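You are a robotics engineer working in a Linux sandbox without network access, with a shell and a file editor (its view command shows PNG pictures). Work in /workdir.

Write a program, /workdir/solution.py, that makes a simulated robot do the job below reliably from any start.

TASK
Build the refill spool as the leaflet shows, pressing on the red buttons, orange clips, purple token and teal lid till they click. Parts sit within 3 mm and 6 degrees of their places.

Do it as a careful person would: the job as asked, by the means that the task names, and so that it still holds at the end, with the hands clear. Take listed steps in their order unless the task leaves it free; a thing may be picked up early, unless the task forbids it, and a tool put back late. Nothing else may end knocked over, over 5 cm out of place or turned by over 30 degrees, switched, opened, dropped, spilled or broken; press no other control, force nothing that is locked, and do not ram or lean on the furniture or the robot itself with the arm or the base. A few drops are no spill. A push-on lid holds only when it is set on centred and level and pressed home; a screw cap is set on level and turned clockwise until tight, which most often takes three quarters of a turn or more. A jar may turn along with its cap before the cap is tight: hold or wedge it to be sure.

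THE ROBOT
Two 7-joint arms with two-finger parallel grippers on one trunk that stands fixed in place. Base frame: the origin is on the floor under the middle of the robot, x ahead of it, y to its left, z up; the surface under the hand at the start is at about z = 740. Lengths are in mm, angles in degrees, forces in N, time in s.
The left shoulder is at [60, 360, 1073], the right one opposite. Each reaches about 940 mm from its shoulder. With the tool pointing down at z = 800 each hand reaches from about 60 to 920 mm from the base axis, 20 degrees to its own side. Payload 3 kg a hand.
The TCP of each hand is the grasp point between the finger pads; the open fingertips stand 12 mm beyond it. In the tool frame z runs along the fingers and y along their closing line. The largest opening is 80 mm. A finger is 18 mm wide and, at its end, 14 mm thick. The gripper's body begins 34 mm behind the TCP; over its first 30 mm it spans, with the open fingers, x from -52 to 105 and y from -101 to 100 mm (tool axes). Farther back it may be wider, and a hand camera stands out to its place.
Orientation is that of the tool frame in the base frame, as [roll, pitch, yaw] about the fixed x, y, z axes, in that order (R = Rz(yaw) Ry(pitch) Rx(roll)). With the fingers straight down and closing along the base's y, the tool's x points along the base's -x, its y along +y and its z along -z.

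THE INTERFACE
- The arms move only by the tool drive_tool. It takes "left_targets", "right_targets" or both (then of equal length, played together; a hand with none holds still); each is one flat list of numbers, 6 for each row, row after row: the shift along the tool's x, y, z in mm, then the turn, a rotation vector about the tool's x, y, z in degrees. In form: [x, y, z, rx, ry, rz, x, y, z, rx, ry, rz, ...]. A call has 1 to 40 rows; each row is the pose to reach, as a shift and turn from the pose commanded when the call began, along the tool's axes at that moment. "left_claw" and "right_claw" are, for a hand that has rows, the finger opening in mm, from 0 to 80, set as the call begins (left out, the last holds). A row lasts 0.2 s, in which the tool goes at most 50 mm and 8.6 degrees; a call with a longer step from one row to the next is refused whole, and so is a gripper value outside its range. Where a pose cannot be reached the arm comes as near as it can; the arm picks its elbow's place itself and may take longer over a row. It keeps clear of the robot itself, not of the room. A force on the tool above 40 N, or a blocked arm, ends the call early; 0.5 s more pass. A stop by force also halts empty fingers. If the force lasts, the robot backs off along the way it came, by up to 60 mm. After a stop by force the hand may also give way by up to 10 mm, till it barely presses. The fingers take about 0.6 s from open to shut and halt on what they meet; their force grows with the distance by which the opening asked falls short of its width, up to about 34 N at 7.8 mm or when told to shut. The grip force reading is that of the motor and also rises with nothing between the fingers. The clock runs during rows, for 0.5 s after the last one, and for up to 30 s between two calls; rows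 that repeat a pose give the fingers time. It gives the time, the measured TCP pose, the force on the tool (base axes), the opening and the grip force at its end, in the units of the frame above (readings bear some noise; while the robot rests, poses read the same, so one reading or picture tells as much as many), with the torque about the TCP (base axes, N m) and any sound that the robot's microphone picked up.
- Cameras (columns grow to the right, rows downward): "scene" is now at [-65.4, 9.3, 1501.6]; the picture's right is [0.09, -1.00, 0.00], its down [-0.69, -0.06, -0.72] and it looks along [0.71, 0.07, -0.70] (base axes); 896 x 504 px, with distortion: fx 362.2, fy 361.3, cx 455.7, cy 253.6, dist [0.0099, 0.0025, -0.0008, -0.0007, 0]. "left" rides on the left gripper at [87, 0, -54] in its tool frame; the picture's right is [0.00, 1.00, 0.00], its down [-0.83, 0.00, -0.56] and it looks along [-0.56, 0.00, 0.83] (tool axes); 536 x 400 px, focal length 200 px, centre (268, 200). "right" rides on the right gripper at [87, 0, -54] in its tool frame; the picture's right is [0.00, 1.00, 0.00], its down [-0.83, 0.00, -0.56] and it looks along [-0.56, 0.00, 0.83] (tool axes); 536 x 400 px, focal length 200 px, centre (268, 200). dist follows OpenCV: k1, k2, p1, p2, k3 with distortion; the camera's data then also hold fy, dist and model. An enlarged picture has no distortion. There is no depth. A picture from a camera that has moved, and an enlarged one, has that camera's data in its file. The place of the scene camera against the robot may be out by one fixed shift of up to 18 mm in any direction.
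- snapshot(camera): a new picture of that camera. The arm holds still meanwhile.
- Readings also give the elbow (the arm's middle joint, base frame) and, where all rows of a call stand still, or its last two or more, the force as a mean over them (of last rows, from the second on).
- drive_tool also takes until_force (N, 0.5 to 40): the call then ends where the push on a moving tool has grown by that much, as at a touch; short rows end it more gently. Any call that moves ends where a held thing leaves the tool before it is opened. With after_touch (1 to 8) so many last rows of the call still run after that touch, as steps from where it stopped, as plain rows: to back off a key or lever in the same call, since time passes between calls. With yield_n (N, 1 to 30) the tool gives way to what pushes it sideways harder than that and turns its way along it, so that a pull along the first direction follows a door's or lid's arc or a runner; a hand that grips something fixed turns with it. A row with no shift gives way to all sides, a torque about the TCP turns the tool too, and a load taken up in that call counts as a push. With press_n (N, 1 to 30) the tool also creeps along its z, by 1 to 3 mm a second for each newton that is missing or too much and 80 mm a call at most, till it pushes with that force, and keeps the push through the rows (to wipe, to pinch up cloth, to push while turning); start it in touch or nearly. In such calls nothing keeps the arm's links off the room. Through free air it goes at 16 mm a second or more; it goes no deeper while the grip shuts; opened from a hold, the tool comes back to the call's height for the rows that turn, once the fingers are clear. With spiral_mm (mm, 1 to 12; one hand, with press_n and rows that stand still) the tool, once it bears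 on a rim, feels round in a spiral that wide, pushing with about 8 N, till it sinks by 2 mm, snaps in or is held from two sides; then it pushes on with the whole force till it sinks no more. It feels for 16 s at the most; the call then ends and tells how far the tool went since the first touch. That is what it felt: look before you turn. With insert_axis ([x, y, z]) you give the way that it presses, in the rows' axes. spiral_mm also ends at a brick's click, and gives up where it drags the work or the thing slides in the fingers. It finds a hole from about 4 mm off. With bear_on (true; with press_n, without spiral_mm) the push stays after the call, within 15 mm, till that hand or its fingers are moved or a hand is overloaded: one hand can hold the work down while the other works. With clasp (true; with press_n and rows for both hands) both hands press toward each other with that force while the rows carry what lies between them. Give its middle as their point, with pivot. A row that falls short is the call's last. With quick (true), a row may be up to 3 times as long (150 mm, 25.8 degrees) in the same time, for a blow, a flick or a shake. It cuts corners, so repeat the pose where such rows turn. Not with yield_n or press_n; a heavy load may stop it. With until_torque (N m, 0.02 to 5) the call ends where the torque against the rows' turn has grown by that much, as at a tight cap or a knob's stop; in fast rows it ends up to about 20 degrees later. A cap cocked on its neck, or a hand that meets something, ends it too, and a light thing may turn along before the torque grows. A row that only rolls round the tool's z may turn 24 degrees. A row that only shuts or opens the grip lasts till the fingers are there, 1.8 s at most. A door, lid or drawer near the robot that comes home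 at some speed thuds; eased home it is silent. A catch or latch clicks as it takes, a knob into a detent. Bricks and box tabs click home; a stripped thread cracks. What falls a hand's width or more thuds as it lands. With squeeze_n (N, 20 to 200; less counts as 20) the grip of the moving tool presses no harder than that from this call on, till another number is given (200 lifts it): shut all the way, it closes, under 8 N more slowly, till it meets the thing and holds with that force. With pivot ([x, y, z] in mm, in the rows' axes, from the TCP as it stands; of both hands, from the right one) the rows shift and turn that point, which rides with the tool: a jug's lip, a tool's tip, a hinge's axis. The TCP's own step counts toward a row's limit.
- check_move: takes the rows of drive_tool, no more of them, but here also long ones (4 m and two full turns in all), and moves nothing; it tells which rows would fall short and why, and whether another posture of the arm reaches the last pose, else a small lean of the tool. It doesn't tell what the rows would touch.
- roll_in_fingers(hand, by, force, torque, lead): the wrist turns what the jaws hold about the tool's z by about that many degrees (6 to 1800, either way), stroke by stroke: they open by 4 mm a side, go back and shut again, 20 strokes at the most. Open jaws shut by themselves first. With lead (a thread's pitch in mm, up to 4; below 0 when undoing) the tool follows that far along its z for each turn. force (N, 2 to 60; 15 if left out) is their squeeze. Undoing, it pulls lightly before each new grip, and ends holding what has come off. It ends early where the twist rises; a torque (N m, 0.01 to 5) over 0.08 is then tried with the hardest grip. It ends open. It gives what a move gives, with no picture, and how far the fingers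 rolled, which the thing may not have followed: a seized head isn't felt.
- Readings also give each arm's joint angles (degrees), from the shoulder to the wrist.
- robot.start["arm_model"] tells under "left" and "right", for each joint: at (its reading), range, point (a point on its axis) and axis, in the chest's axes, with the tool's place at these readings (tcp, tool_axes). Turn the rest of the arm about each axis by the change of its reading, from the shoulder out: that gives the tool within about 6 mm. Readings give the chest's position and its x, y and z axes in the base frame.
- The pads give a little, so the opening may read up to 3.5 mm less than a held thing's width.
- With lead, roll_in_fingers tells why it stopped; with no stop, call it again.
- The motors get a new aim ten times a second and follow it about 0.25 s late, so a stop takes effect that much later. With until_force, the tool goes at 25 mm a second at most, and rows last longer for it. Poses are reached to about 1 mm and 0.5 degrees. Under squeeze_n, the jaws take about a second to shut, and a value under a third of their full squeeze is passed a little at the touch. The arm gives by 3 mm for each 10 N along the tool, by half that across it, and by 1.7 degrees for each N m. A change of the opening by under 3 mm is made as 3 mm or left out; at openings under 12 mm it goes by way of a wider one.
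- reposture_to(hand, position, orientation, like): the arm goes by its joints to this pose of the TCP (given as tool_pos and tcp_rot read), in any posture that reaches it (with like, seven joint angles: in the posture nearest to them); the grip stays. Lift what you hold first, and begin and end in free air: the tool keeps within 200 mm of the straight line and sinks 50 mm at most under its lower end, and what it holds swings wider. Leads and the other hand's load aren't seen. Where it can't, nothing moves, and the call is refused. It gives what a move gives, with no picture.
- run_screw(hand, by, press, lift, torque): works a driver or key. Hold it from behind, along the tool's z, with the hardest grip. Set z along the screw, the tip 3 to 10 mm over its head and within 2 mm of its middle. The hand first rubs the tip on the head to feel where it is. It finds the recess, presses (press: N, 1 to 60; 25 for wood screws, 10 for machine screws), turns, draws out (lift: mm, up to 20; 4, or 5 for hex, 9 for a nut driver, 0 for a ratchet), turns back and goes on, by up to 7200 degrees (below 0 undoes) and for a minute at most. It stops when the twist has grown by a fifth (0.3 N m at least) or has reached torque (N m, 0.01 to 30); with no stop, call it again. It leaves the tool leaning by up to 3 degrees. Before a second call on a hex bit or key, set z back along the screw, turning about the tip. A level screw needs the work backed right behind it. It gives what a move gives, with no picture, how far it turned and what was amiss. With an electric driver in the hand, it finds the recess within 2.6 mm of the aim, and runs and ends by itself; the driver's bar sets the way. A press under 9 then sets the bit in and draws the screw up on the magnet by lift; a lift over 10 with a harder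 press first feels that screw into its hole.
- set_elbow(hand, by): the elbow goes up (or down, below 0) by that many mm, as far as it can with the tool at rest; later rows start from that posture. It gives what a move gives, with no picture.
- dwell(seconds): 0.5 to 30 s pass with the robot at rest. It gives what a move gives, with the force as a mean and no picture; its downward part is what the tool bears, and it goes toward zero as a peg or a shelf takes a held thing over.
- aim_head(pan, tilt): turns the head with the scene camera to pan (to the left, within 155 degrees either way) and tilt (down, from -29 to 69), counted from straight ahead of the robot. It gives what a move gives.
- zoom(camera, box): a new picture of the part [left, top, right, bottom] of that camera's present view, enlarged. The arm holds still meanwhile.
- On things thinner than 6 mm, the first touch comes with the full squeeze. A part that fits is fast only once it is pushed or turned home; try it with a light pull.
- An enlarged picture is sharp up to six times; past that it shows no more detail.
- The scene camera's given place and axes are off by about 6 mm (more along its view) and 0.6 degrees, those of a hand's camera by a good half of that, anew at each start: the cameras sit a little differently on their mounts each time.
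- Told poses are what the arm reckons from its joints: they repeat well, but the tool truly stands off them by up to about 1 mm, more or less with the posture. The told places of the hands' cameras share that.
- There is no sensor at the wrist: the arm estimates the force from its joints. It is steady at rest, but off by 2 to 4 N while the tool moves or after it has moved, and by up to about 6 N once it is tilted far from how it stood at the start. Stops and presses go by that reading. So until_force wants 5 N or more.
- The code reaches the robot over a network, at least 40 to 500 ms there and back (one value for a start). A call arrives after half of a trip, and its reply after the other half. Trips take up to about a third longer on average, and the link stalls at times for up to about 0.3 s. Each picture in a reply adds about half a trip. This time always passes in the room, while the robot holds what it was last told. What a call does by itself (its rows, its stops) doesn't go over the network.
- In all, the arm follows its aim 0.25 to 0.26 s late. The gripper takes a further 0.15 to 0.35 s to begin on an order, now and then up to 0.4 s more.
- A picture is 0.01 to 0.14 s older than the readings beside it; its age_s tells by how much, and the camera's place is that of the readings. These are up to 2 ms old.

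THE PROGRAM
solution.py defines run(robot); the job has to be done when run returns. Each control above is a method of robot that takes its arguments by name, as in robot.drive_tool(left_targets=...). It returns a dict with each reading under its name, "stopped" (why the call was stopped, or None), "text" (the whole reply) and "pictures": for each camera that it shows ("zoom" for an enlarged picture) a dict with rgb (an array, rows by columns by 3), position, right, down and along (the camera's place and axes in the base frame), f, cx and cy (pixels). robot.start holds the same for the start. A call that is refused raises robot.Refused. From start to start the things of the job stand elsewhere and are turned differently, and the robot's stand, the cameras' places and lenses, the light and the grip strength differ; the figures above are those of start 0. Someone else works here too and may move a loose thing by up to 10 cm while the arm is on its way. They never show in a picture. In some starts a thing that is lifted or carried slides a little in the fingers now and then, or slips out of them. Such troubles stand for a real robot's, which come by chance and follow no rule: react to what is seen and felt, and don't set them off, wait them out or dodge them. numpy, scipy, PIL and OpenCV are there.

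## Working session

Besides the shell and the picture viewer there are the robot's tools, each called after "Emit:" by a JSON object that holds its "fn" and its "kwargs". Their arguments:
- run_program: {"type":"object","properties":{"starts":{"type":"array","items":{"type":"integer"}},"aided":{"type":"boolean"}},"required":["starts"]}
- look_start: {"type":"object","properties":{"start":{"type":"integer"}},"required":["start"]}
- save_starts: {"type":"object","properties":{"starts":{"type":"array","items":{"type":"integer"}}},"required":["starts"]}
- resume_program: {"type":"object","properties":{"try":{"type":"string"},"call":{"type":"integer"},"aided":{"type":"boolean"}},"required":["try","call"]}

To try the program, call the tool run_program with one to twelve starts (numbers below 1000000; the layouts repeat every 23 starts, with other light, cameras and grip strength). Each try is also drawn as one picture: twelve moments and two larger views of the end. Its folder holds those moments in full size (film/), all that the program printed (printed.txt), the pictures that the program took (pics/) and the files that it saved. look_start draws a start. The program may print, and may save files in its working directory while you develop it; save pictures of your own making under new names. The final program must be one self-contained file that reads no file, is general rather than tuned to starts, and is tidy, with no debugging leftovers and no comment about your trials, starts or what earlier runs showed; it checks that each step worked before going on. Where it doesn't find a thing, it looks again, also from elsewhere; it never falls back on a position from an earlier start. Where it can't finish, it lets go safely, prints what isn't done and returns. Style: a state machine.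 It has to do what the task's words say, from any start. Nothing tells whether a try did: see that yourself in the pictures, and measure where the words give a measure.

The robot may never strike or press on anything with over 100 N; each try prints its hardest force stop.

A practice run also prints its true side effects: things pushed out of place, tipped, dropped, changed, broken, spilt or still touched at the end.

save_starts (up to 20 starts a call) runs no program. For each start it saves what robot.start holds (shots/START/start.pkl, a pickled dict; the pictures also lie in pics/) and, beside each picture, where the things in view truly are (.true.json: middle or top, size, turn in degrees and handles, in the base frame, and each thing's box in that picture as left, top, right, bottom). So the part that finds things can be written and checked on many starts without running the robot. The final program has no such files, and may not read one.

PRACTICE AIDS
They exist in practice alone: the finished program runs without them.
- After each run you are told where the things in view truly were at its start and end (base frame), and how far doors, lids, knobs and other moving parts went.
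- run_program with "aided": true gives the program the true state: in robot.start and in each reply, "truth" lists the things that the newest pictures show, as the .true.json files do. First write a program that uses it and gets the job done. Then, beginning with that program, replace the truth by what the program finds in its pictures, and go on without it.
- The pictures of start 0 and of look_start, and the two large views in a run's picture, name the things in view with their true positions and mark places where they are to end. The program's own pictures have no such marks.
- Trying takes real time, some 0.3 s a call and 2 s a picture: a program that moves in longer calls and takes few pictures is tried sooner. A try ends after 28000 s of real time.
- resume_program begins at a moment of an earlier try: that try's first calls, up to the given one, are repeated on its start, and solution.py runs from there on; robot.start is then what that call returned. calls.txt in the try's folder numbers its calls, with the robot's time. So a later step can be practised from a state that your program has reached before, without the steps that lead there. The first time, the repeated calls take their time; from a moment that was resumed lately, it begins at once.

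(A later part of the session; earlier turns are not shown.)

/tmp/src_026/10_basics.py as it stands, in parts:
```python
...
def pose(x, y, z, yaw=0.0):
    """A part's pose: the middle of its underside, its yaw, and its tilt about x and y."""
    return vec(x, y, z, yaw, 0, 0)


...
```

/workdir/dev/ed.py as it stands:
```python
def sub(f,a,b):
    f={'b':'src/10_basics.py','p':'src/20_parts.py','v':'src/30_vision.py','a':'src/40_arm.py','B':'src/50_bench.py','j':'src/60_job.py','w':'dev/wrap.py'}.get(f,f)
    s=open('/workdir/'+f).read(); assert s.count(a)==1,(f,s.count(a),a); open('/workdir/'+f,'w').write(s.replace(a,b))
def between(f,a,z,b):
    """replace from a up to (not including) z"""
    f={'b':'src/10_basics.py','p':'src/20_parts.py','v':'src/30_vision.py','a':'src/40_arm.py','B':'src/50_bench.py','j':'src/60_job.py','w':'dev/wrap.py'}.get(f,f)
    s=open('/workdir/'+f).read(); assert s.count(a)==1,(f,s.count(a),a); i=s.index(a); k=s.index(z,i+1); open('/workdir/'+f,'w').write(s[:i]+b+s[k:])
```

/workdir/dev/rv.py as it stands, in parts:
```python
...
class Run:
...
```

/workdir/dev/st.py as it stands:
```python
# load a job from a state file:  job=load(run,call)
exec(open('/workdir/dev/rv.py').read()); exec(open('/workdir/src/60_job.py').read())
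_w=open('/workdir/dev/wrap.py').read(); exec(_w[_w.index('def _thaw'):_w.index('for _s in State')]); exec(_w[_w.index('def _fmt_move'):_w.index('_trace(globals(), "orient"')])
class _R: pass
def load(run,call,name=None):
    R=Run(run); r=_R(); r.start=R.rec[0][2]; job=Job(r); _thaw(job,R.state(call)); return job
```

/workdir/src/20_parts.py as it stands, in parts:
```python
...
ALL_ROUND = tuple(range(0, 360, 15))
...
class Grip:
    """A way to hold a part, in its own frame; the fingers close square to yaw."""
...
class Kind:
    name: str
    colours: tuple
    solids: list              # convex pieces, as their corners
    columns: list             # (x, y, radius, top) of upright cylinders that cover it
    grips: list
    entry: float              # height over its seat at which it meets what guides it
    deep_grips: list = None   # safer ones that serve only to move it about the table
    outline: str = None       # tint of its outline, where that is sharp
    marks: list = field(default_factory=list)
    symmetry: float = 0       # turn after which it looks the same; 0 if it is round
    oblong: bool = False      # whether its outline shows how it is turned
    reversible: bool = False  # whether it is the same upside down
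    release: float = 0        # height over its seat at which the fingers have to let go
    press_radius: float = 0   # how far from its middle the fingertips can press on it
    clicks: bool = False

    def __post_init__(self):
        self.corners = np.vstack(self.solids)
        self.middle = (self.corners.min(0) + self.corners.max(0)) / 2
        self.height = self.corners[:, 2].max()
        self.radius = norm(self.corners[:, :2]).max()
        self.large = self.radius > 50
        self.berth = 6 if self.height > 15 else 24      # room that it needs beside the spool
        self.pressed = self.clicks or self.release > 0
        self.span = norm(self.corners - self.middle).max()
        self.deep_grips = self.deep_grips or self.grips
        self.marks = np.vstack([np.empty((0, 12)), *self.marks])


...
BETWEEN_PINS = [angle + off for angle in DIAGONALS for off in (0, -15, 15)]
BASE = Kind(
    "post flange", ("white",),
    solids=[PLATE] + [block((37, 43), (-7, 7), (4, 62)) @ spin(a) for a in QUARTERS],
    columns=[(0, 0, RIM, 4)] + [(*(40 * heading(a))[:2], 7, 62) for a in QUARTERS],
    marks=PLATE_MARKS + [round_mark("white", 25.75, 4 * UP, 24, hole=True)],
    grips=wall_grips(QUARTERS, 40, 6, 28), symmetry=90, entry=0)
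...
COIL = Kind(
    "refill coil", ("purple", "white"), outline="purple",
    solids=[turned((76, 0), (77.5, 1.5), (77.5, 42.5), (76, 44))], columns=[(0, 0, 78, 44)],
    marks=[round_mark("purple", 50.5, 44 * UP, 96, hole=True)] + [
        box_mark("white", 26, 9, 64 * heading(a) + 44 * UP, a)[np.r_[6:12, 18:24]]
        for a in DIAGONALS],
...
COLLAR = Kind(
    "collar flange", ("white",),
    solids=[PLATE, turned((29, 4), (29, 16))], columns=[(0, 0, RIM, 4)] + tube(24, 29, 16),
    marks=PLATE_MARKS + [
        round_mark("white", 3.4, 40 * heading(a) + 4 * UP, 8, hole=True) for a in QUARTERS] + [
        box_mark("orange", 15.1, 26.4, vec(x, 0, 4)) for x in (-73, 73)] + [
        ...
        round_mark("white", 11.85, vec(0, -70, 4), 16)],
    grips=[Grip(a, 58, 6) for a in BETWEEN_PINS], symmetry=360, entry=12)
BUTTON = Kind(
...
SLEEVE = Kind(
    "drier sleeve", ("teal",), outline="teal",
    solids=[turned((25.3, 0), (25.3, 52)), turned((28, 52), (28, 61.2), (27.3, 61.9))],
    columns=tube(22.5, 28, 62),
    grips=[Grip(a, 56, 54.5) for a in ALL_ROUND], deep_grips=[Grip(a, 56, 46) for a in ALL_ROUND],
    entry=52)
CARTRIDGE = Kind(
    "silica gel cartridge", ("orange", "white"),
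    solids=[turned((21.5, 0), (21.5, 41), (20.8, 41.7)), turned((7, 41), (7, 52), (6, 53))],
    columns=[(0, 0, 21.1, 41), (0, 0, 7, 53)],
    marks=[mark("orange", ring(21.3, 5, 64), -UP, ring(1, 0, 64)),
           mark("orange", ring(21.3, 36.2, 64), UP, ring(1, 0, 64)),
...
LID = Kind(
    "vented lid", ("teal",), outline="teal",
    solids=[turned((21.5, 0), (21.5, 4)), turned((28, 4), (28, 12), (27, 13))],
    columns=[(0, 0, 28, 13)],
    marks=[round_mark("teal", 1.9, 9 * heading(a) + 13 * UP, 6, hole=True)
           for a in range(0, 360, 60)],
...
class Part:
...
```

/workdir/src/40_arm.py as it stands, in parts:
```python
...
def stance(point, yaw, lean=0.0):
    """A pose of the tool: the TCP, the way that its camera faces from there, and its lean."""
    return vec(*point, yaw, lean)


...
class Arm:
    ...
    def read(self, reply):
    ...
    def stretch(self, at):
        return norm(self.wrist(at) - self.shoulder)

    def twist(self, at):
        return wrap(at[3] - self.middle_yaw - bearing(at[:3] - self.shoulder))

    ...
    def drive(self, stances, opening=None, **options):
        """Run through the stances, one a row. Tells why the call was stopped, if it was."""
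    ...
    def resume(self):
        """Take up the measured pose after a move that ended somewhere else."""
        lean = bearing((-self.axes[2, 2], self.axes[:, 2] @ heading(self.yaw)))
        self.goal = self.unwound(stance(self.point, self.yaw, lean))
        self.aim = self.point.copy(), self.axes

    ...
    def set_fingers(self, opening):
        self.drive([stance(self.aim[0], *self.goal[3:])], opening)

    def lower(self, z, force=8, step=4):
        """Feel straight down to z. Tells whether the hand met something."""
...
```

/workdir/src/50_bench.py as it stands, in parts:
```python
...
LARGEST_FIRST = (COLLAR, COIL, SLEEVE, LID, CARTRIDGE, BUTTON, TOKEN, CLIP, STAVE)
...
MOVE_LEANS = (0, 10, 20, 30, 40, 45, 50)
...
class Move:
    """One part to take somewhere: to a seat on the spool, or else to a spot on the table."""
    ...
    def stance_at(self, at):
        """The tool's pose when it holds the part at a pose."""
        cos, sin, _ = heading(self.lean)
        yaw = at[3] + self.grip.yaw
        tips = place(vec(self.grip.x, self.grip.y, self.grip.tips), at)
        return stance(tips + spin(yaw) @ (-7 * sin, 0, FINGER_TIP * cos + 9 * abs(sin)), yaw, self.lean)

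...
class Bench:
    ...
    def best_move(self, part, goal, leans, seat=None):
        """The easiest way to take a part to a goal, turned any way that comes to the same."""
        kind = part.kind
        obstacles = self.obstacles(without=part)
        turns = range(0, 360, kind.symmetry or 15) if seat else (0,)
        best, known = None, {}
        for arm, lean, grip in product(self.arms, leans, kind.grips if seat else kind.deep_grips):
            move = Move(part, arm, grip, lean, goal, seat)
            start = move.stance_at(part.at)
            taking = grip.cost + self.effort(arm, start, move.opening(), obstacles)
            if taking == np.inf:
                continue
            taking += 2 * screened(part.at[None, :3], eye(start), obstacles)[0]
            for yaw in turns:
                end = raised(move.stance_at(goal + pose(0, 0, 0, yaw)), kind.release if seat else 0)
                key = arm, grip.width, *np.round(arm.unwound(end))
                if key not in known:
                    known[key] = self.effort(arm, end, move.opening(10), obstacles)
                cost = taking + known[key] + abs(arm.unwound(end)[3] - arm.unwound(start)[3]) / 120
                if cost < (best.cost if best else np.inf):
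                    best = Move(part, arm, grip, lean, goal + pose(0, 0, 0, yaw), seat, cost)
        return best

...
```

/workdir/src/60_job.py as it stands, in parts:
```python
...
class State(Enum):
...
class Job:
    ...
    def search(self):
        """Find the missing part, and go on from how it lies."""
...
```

```bash
cd /workdir && cat dev/t_sim.py; cat dev/t_case.py
```

```text
# planner-level simulation with one displaced target:  t_sim.py seed samples layout...
exec(open('/workdir/dev/st.py').read())
exec(_w[_w.index('def _freeze'):_w.index('def _thaw')])
import copy as _c
def first_pick(k):
    for d in sorted(glob.glob('/workdir/runs/02*_start*'),reverse=True)+sorted(glob.glob('/workdir/runs/01[89]*_start*'),reverse=True):
        if int(d.split('start')[1].split('_')[0])%23==k and os.path.exists(d+'/log.txt'):
            m=re.search(r'== pick #(\d+)',open(d+'/log.txt').read())
            if m and os.path.exists(f'{d}/state_{m.group(1)}.pkl') and '== measure #0' in open(d+'/log.txt').read():
                job=load(d,int(m.group(1)))
                if len(job.bench.loose)==16: return job,d
def step(job,rng):
    b=job.bench
    try: s=job.plan()
    except Setback: return 'noway'
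    if s is State.DONE: return 'done'
    return 'move'
def do(job,rng):
    b,m=job.bench,job.move
    if m.seat: b.loose.remove(m.part); b.seats.remove(m.seat); b.fitted.append(m.seat)
    else: m.part.at=pose(*m.goal[:2]+rng.normal(0,0.8,2),b.table,m.goal[3]+rng.normal(0,1))
def displaced(b,part,rng):
    obst=b.obstacles(without=part)
    for _ in range(50):
        at=part.at+pose(*(rng.uniform(60,100)*heading(rng.uniform(0,360))),rng.uniform(-40,40)*(part.kind.oblong))
        if b.inside(at)>part.kind.radius+10 and gaps(at[None,:3],obst).min()>part.kind.radius+5 and min(norm((at[:3]-a.shoulder)[:2]) for a in b.arms)<900: return at
if __name__=='__main__':
  rng=np.random.default_rng(int(sys.argv[1])); N=int(sys.argv[2])
  for k in map(int,sys.argv[3:]):
    job,d=first_pick(k); job.site=None; snaps=[]; t0=time.time()
    while True:
        snap=_c.deepcopy(_freeze(job)); r=step(job,rng)
        if r!='move' or len(snaps)>40: break
        b=job.bench; snap['site']=job.site
        snaps.append((snap,-1 if job.move.part is b.base else b.loose.index(job.move.part),job.move.seat is not None)); do(job,rng)
    print('layout',k,d[14:],r,len(snaps),'steps %.0fs'%(time.time()-t0),flush=True)
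    for i,(snap,idx,seat) in enumerate(snaps):
        for n in range(N*(2 if idx<0 or snap['loose'][idx][0] in (COIL.name,COLLAR.name) else 1)):
            _thaw(job,_c.deepcopy(snap)); b=job.bench; part=b.base if idx<0 else b.loose[idx]
            at=displaced(b,part,rng)
            if at is None: continue
            old=part.at; part.at=at; case=_c.deepcopy(_freeze(job)); t0=time.time(); bad=0; count=0; extra=0; worst=0
            while True:
                t1=time.time(); r=step(job,rng); count+=1; worst=max(worst,time.time()-t1)
                if r=='noway':
                    bad+=1
                    if bad>1: break
                    continue
                if r=='done' or count>40: break
                extra+=not job.move.seat; do(job,rng)
                if seat and not extra and part not in b.loose: r='done'; break
            if r!='done' or extra>6 or worst>25:
                f=f'/tmp/case_{sys.argv[1]}_{k}_{i}_{n}.pkl'; pickle.dump((d,case),open(f,'wb'))
                print('  ',r,'step',i,part.kind.name,old[:2].round(),'->',at[:4].round(),'next',b.seats[0].kind.name if b.seats else '','extra',extra,'worst %.0fs'%worst,f,flush=True)
exec(open('/workdir/dev/st.py').read())
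def case(f):
    d,c=pickle.load(open(f,'rb')); R=Run(d if d[0]=='/' else '025_start48'); r=_R(); r.start=R.rec[0][2]; job=Job(r); _thaw(job,c); return job
def draw(b,extra=()):
    im=np.full((620,1250,3),255,np.uint8); P=lambda p:(int(700-p[1]),int(1100-p[0]))
    cv2.polylines(im,[np.array([P(p) for p in b.border])],True,(0,0,0))
    for c in b.others: cv2.circle(im,P(c),int(c[2]),(150,150,150),-1)
    for p in b.spool()+b.loose:
        for c in p.columns(): cv2.circle(im,P(c),int(c[2]),(255,0,0) if p in b.loose else (0,0,255),1)
        if p in b.loose: cv2.putText(im,p.kind.name.split()[-1][:4],P(p.at),0,0.4,(0,100,0))
    for a in b.arms:
        for r in (800,850,900): cv2.circle(im,P(a.shoulder),r,(200,200,0),1)
    return im[:, :]
if __name__=='__main__':
    ims=[]
    for f in sys.argv[1:]:
        job=case(f); ims.append(cv2.resize(draw(job.bench),None,fx=.6,fy=.6,interpolation=cv2.INTER_AREA))
    side_by_side(ims,'/tmp/a.png')
```

```bash
cd /workdir && grep -n -B10 -A22 "#52 " runs/027_start74/log.txt | grep -v "  orient" | cut -c1-260
```

```text
96-    #46 t98 l n5  [660.2  37.4 830.2] yaw105.2 F [0.6 0.2 0.4] w 31.2 el1254 
97-    #47 zoom left [222, 160, 311, 226]
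98-  locate: lock button q1.00 [658.34  37.54 740.3    0.  ] d [-1.06  0.28  0.    0.  ] 
99-    #48 t100 l n5  [658.3  37.3 777.5] yaw105.1 F [0.9 0.4 0.2] w 31.2 el1226 
100-    #49 zoom left [223, 207, 313, 274]
101-  refine: lock button q1.00 [658.46  37.32 740.3    0.     0.     0.  ] d [ 0.12 -0.22  0.    0.    0.    0.  ] 
102-    #50 t102 l n6 {'until_force': 8} [658.   37.7 754.8] yaw105.1 F [ 0.8  0.4 -0.4] w 31.2 el1213 
103-    #51 t103 l n1 {'left_claw': 0.0} [658.1  37.8 754.9] yaw105.2 F [ 0.8  0.5 -0.3] w 14.1 el1213 stopped in row 1 (left hand): the force on the tool passed its limit at 40 N (the readings are from after the stop); the commanded pose is now the measured o
104-== set_down #51 t103 lock button
105-  route: lift [15. 15. 15. 15. 15. 15. 15. 15. 15.] len 65 of 65 
106:    #52 t104 l n4  [657.9  37.4 769.6] yaw105.1 F [ 0.3 -0.3 -0.9] w 14.7 el1222 
107-    #53 t106 l n6  [604.5   0.  769.6] yaw105.1 F [ 1.7 -0.8 -0.3] w 14.7 el1240 
108-    #54 t108 l n8 {'until_force': 8} [605.2  -0.2 754.2] yaw105.1 F [ 0.7 -0.3  0.5] w 14.9 el1230 
109-    #55 t109 l n1 {'left_claw': 25.0} [605.1  -0.2 754.3] yaw105.1 F [ 0.8 -0.3  0.6] w 25.0 el1230 
110-    #56 t111 l n5  [604.7   0.2 794.2] yaw105.1 F [ 1.1  0.2 -0.5] w 25.0 el1254 
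111-== survey #56 t111 lock button
112-    #57 t113 l n6  [604.8   0.4 890.8] yaw105.2 F [ 0.7  0.  -1.4] w 25.0 el1300 
113-    #58 t117 l n17  [378.2 549.5 999.6] yaw-179.9 F [ 1.2  0.  -0.7] w 25.0 el1393 
114-    #59 zoom scene [233, 162, 493, 308]
115-    #60 zoom scene [441, 175, 727, 336]
116-  locate: spool q1.00 [786.41 117.21 740.3  -98.6 ] d [-0.16 -0.17  0.   -0.14] 
117-  take_stock: flan(787,-152,267) coil(803,325,11) slee(753,488,0) lid(934,-249,-28) cart(856,527,0) butt(590,-156,0) butt(650,-21,0) butt(722,-34,0) toke(720,-288,0) clip(631,-284,122) clip(667,-145,99) stav(639,171,298) stav(616,245,267) stav(613,331,289)
118-  map_table: 284 tops [400.] 
119-== plan #60 t117 
120-  plan: State.PICK post flange [786.56 117.38 740.3  -98.46] left grip(180,-0,-40) w6 lean 0+0 -> [710.    90.   740.3  -98.46] seat=False cost 0.3 
121-== pick #60 t117 post flange
122-    #61 t121 l n17 {'left_claw': 22.0} [748.  123.4 930.2] yaw81.7 F [ 0.4 -0.2  0.5] w 21.9 el1260 
123-    #62 zoom left [189, 48, 411, 214]
124-  locate: post flange q1.00 [786.3  117.57 740.3  -98.45] d [-0.27  0.19  0.    0.01] 
125-    #63 t123 l n6  [747.2 123.9 826.3] yaw81.8 F [0.9 0.  0.1] w 21.9 el1217 
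126-    #64 zoom left [173, 48, 468, 268]
127-  refine: post flange q0.99 [786.46 117.37 740.3  -98.45   0.     0.  ] d [ 0.16 -0.2   0.    0.    0.    0.  ] 
128-    #65 t126 l n12 {'until_force': 8} [747.3 123.5 780.8] yaw81.8 F [1.2 0.8 1.2] w 21.9 el1190 
```

```bash
cd /workdir && python3 - <<'E'
exec(open('dev/ed.py').read())
sub('a','''        self.drive([stance(self.aim[0], *self.goal[3:])], opening)

    def lower''','''        """Open or shut the fingers, and tell them once more if a stop has halted them."""
        for _ in range(2):
            if not self.drive([stance(self.aim[0], *self.goal[3:])], opening):
                break
            self.resume()

    def lower''')
E
cat > /tmp/m.py <<'E'
exec(open('/workdir/dev/st.py').read())
job=load('027_start77',sorted(Run('027_start77').states)[2]); b=job.bench
kind={'collar':COLLAR,'coil':COIL,'base':BASE,'lid':LID,'sleeve':SLEEVE,'cart':CARTRIDGE}[sys.argv[1]]
b.loose=[]; b.base.at[:2]=(600,600)
print('    '+' '.join('%4d'%y for y in range(240,-361,-40)))
for x in range(980,839,-10):
    row=''
    for y in range(240,-361,-40):
        p=Part(kind,pose(x,y,b.table,-90)); b.loose=[p]
        m=b.best_move(p,p.at,MOVE_LEANS); row+='%5s'%(m.arm.side[0]+str(m.lean) if m else '.')
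    print(x,row)
print(b.others[:,:2].min(0),b.others[:,:2].max(0)); print(b.border[::max(1,len(b.border)//10)])
E
python3 /tmp/m.py collar; python3 - <<'E'
import json,glob
for k in range(12):
    f=glob.glob(f'/workdir/shots/{k}/pics/*scene*.true.json')
    if f:
        t=json.load(open(f[0])); t=t if isinstance(t,list) else t.get('things',t)
        print(k,[(x['name'],[round(v) for v in (x.get('middle') or x.get('top'))[:2]]) for x in t if 'flange' in x['name'] or 'coil' in x['name'] or 'leaf' in x['name']])
E
```

```text
     240  200  160  120   80   40    0  -40  -80 -120 -160 -200 -240 -280 -320 -360
980     .    .    .    .    .    .    .    .    .    .    .    .    .    .    .    .
970     .    .    .    .    .    .    .    .    .    .    .    .    .    .    .    .
960     .    .    .    .    .    .    .    .    .    .    .    .    .    .    .    .
950     .    .    .    .    .    .    .    .    .    .    .    .    .    .    .    .
940     .    .    .    .    .    .    .    .    .    .    .    .    .  r50  r45  r40
930     .    .    .    .    .    .    .    .    .    .    .    .  r45  r40  r40  r40
920   l40  l50    .    .    .    .    .    .    .    .    .  r45  r40  r40  r40  r40
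910   l40  l45  l50    .    .    .    .    .    .    .  r50  r40  r40  r30  r30  r30
900   l30  l40  l40    .    .    .    .    .    .    .  r40  r40  r30  r30  r30  r20
890   l30  l30  l40  l40    .  l40    .  r40    .  r40  r40  r30  r30  r20  r20  r20
880   l20  l30  l30  l40  l50  l40    .  r40  r50  r40  r30  r30  r20  r20  r20  r20
870   l20  l20  l30  l40  l40  l40  l40  r40  r40  r40  r30  r20  r20  r10  r10  r10
860   l10  l20  l20  l30  l40  l30  l40  r30  r40  r30  r20  r20  r10  r10  r10  r10
850   l10  l10  l20  l20  l30  l30  r30  r30  r30  r20  r20  r10  r10  r10  r10  r10
840   l10  l10  l10  l20  l30  l20  l30  r20  r30  r20  r10  r10  r10   r0   r0   r0
[ 972. -204.] [1092.  252.]
[[ 553.62 -509.1 ]
 [ 552.84 -498.43]
 [ 552.74 -474.3 ]
 [ 552.72 -439.66]
 [ 552.7  -358.87]
 [ 552.68   29.19]
 [ 552.78  467.27]
 [ 552.83  541.56]
 [ 552.96  627.95]
 [ 553.04  664.88]
 [ 553.27  674.43]
 [ 692.84  750.17]
 [ 713.6   750.07]
 [ 763.04  749.73]
 [1052.52  747.55]
 [1061.24  747.39]
 [1099.52  253.65]
 [1126.81 -546.15]
 [ 671.92 -549.3 ]]Traceback (most recent call last):
  File "<stdin>", line 6, in <module>
TypeError: 'NoneType' object is not subscriptable
```

```bash
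cd /workdir && python3 - <<'E'
import glob,re,numpy as np
seen=set()
for f in sorted(glob.glob('runs/*/log.txt')):
    L=open(f).read().split('\n'); plan=None; wait=None; n=0
    for l in L:
        m=re.match(r'\s+plan: State.PICK (.*?) \[([^\]]*)\]',l)
        if m:
            p=np.array(m.group(2).split(),float)
            if wait is not None and wait[0]==m.group(1):
                d=p[:2]-wait[1][:2]
                if 55<np.hypot(*d)<110:
                    key=(f.split('start')[1].split('/')[0],wait[0])
                    if key not in seen:
                        seen.add(key); r=min(np.hypot(p[0]-60,abs(p[1])-360),9999)
                        print(f.split('/')[1],'pick no',wait[2],wait[0],wait[1][[0,1,3]].round(),'->',p[[0,1,3]].round(),'d %.0f dir %.0f'%(np.hypot(*d),np.degrees(np.arctan2(d[1],d[0]))),'shoulder %.0f'%r)
                wait=None
            plan=(m.group(1),p); n+=1
        if re.search('SETBACK.*(not where|been moved)',l) and plan and 'spool' not in l: wait=(*plan,n)
E
grep -h -A3 "== fit.*collar" runs/027_start7[0-3]/log.txt | grep "#" | cut -c1-120 | head
```

```text
020_start10 pick no 2 lock button [625.  47.   0.] -> [689.  25.   0.] d 68 dir -19 shoulder 713
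020_start23 pick no 16 vented lid [ 912. -300.   46.] -> [ 904. -212.  -13.] d 89 dir 95 shoulder 857
020_start28 pick no 1 lock button [659.  37.   0.] -> [745.  -6.   0.] d 96 dir -27 shoulder 771
024_start32 pick no 29 purple token [621. -28. 150.] -> [ 650. -106.   30.] d 84 dir -70 shoulder 642
027_start70 pick no 7 refill coil [789. 308.  31.] -> [738. 379. 211.] d 88 dir 126 shoulder 678
027_start75 pick no 7 refill coil [796. 338. -18.] -> [813. 247. 251.] d 92 dir -79 shoulder 761
027_start76 pick no 1 lock button [697.  72.   0.] -> [674. 138.   0.] d 70 dir 109 shoulder 652
027_start79 pick no 20 strand clip [ 595. -201.  107.] -> [ 596. -104.  285.] d 97 dir 90 shoulder 594
== fit #231 t449 collar flange
    #232 t452 r n5  [ 783.9 -117.1  807. ] yaw-132.2 F [ 0.3 -1.1 -1.5] w 57.0 el1164 
    #233 t455 r n11  [708.8  71.6 834.9] yaw-106.2 F [-0.4 -0.7 -1. ] w 57.0 el1153 
== fit #212 t371 collar flange
    #213 t373 r n5  [ 804.6 -140.4  808.4] yaw-139.5 F [-0.5  0.7 -2. ] w 57.1 el1146 
    #214 t376 r n11  [728.5  46.4 835.9] yaw-110.0 F [-0.5  0.4 -1.5] w 57.1 el1149 
== fit #194 t387 collar flange
    #195 t390 r n5  [ 819.8 -140.7  798.2] yaw-132.4 F [ 0.1 -0.5 -1.5] w 57.3 el1139 
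    #196 t393 r n11  [724.4  46.3 836.1] yaw-100.1 F [-0.2 -1.1 -0.8] w 57.3 el1171 
== fit #227 t392 collar flange
```

```bash
cd /workdir && cat > /tmp/m2.py <<'E'
exec(open('/workdir/dev/st.py').read())
job=load('027_start77',sorted(Run('027_start77').states)[2]); b=job.bench
b.loose=[]; b.base.at[:2]=(600,600); b.others=b.others[:0]
b.others=np.array([(1200,0,8,800.)])
for kind in (BASE,)+LARGEST_FIRST:
    row=[]
    for y in (0,-40,-80,-120,-200,-280,-360):
        for x in range(1050,800,-4):
            p=Part(kind,pose(x,y,b.table,-90)); b.loose=[p]
            if b.best_move(p,p.at,MOVE_LEANS): break
        row.append(round(np.hypot(x-60,y+360)))
    print(kind.name,row)
E
python3 /tmp/m2.py; python3 - <<'E'
exec(open('/workdir/dev/st.py').read())
R=Run('027_start76'); cv2.imwrite('/tmp/o.png',np.hstack([cv2.imread(R.files[n]) for n in (31,35)]))
E
```

```text
post flange [912, 912, 910, 910, 904, 902, 898]
collar flange [894, 893, 865, 868, 877, 882, 886]
refill coil [916, 919, 922, 922, 924, 925, 926]
drier sleeve [905, 904, 906, 906, 904, 906, 906]
vented lid [890, 890, 891, 891, 892, 890, 890]
silica gel cartridge [897, 897, 899, 899, 896, 898, 898]
lock button [890, 890, 891, 891, 892, 890, 890]
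purple token [890, 890, 891, 891, 892, 890, 890]
strand clip [890, 890, 891, 891, 892, 890, 890]
hub stave [897, 901, 899, 899, 900, 902, 902]
```

View /tmp/o.png

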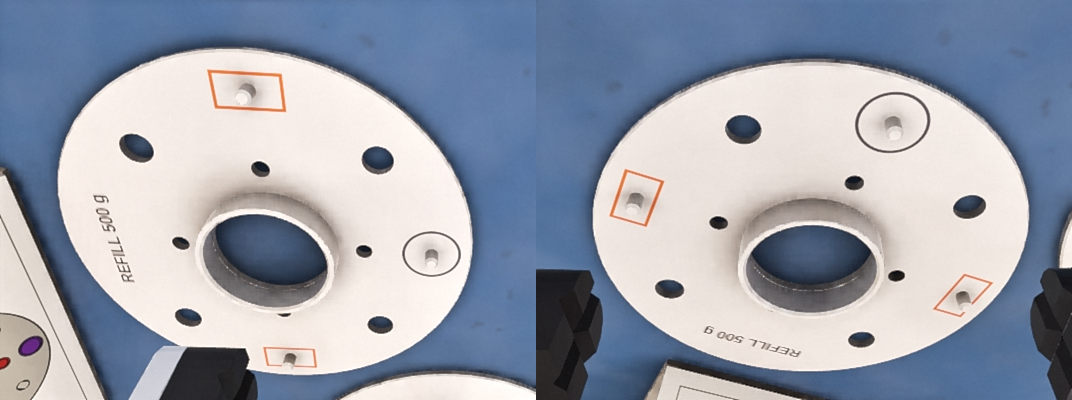

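```bash
cd /workdir && cat > /tmp/m3.py <<'E'
exec(open('/workdir/dev/st.py').read())
job=load('027_start77',sorted(Run('027_start77').states)[2]); b=job.bench
arm=b.arms[1]
for y in (-40,-80):
  p=Part(COLLAR,pose(890,y,b.table,-90))
  for a in range(240,345,15):
    print(y,a,[ (round(arm.stretch(Move(p,arm,Grip(a,58,6),l,p.at).stance_at(p.at)))) for l in MOVE_LEANS], round(arm.twist(Move(p,arm,Grip(a,58,6),0,p.at).stance_at(p.at))))
E
python3 /tmp/m3.py; cat src/10_basics.py | sed -n '20,103p'
```

```text
-40 240 [809, 832, 857, 884, 911, 925, 938] -96
-40 255 [809, 838, 870, 903, 937, 953, 969] -81
-40 270 [809, 843, 879, 917, 955, 973, 991] -66
-40 285 [809, 845, 884, 924, 964, 983, 1002] -51
-40 300 [809, 845, 883, 923, 963, 982, 1001] -36
-40 315 [809, 842, 878, 915, 952, 970, 988] -21
-40 330 [809, 837, 868, 900, 932, 948, 964] -6
-80 240 [795, 820, 846, 874, 902, 916, 930] -94
-80 255 [795, 826, 859, 893, 927, 944, 960] -79
-80 270 [795, 830, 867, 905, 943, 962, 980] -64
-80 285 [795, 832, 871, 911, 951, 970, 989] -49
-80 300 [795, 831, 869, 909, 948, 967, 986] -34
-80 315 [795, 828, 863, 900, 936, 954, 971] -19
-80 330 [795, 823, 853, 884, 915, 931, 946] -4

class Setback(Exception):
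    """Something did not go as planned; the job looks again and makes a new plan."""


# ---------------------------------------------------------------- geometry

def vec(*values):
    return np.array(values, float)


def norm(vectors):
    return np.linalg.norm(vectors, axis=-1)


def heading(angle):
    return vec(np.cos(np.radians(angle)), np.sin(np.radians(angle)), 0)


def bearing(vector):
    return np.degrees(np.arctan2(vector[1], vector[0]))


def wrap(angle, period=360):
    return (angle + period / 2) % period - period / 2


def spin(yaw):
    cos, sin, _ = heading(yaw)
    return np.array([[cos, -sin, 0], [sin, cos, 0], [0, 0, 1]])


def turn(rotvec):
    return cv2.Rodrigues(np.radians(np.asarray(rotvec, float)))[0]


def turn_between(first, second):
    return Rotation.from_matrix(first.T @ second).as_rotvec(degrees=True)


def pose(x, y, z, yaw=0.0):
    """A part's pose: the middle of its underside, its yaw, and its tilt about x and y."""
    return vec(x, y, z, yaw, 0, 0)


def attitude(at):
    return turn([at[4], at[5], 0]) @ spin(at[3])


def place(points, at):
    """Points of a part's own frame in the base frame."""
    return points @ attitude(at).T + at[:3]


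def compose(at, relative):
    """A pose in the frame of an upright one, in the base frame."""
    tilt = spin(at[3])[:2, :2] @ relative[4:]
    return vec(*(at[:3] + spin(at[3]) @ relative[:3]), at[3] + relative[3], *tilt)


def relative_to(at, other):
    return compose(pose(0, 0, 0, -at[3]), other - pose(*at[:3]))


def tool_axes(yaw, lean=0.0):
    """Fingers down, camera toward yaw; a lean swings the fingers toward the camera's side."""
    return spin(yaw) @ np.diag([1.0, -1.0, -1.0]) @ turn([0, lean, 0])


def adjust(misses, values, prior, spread, scale):
    """Robust least squares: the values, within about spread of prior, that miss the least."""
    free = np.flatnonzero(spread)
    pull = 1 / np.asarray(spread, float)[free] ** 2
    values = values.copy()
    for _ in range(4):
        miss = misses(values)
        slope = np.column_stack([(misses(values + step) - miss) * 1e3
                                 for step in np.eye(len(values))[free] / 1e3])
        weighted = slope.T / (scale ** 2 + miss ** 2)
        values[free] -= np.linalg.solve(weighted @ slope + np.diag(pull),
                                        weighted @ miss + pull * (values - prior)[free])
    return values
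```

```bash
cd /workdir && sed -i 's/range(240,345,15)/range(60,166,15)/' /tmp/m3.py && python3 /tmp/m3.py; grep -n "UTMOST\|wrist" dev/*.py | cut -c1-140 | head; ls dev
```

```text
-40 60 [809, 788, 771, 758, 748, 745, 742] 84
-40 75 [809, 782, 760, 742, 730, 726, 723] 99
-40 90 [809, 778, 752, 733, 720, 716, 714] 114
-40 105 [809, 776, 749, 728, 716, 713, 713] 129
-40 120 [809, 776, 749, 729, 717, 714, 713] 144
-40 135 [809, 779, 753, 734, 721, 717, 715] 159
-40 150 [809, 783, 762, 745, 733, 729, 725] 174
-40 165 [809, 789, 773, 761, 752, 749, 747] -171
-80 60 [795, 774, 755, 741, 731, 728, 725] 86
-80 75 [795, 768, 745, 727, 715, 711, 707] 101
-80 90 [795, 764, 738, 718, 706, 702, 700] 116
-80 105 [795, 762, 735, 715, 703, 700, 700] 131
-80 120 [795, 763, 736, 716, 704, 701, 700] 146
-80 135 [795, 766, 741, 722, 710, 706, 703] 161
-80 150 [795, 771, 750, 734, 722, 718, 715] 176
-80 165 [795, 777, 762, 751, 743, 740, 739] -169
ba1.py
ba2.py
ba3.py
base0.py
build.py
cals0.pkl
cams_collar.pkl
cams_post.pkl
chk.py
ed.py
exp_park.py
hold.py
lg.sh
lib.py
meas.py
mont.py
mv.py
ov.py
press.py
rv.py
sb.sh
st.py
t1.py
t2.py
t3.py
t_48.py
t_cart.py
t_case.py
t_check.py
t_hold.py
t_mask.py
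t_plan.py
t_post.py
t_rest.py
t_scene.py
t_sim.py
t_stray.py
wrap.py
x_drop.py
x_topple.py
x_twist.py
```

```bash
cd /workdir && python3 - <<'E'
exec(open('dev/ed.py').read())
sub('p','''    grips=[Grip(a, 58, 6) for a in BETWEEN_PINS], symmetry=360, entry=12)''','''    grips=[Grip(a, 58, 6) for a in BETWEEN_PINS], deep_grips=[Grip(a, 58, 6) for a in ALL_ROUND],
    symmetry=360, entry=12)''')
sub('p','''    deep_grips: list = None   # safer ones that serve only to move it about the table''','''    table_grips: list = None  # deeper or freer ones that serve only to move it about the table''')
import re
for f in ('src/20_parts.py','src/50_bench.py','src/60_job.py'):
    s=open(f).read(); open(f,'w').write(s.replace('deep_grips','table_grips'))
E
grep -rn "deep_grips" dev/*.py | cut -c1-80; awk 'length>104' src/*.py; python3 /tmp/m2.py; python3 dev/build.py dev
```

```text
post flange [912, 912, 910, 910, 904, 902, 898]
collar flange [894, 893, 891, 891, 892, 894, 890]
refill coil [916, 919, 922, 922, 924, 925, 926]
drier sleeve [905, 904, 906, 906, 904, 906, 906]
vented lid [890, 890, 891, 891, 892, 890, 890]
silica gel cartridge [897, 897, 899, 899, 896, 898, 898]
lock button [890, 890, 891, 891, 892, 890, 890]
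purple token [890, 890, 891, 891, 892, 890, 890]
strand clip [890, 890, 891, 891, 892, 890, 890]
hub stave [897, 901, 899, 899, 900, 902, 902]
built 1988 lines
```

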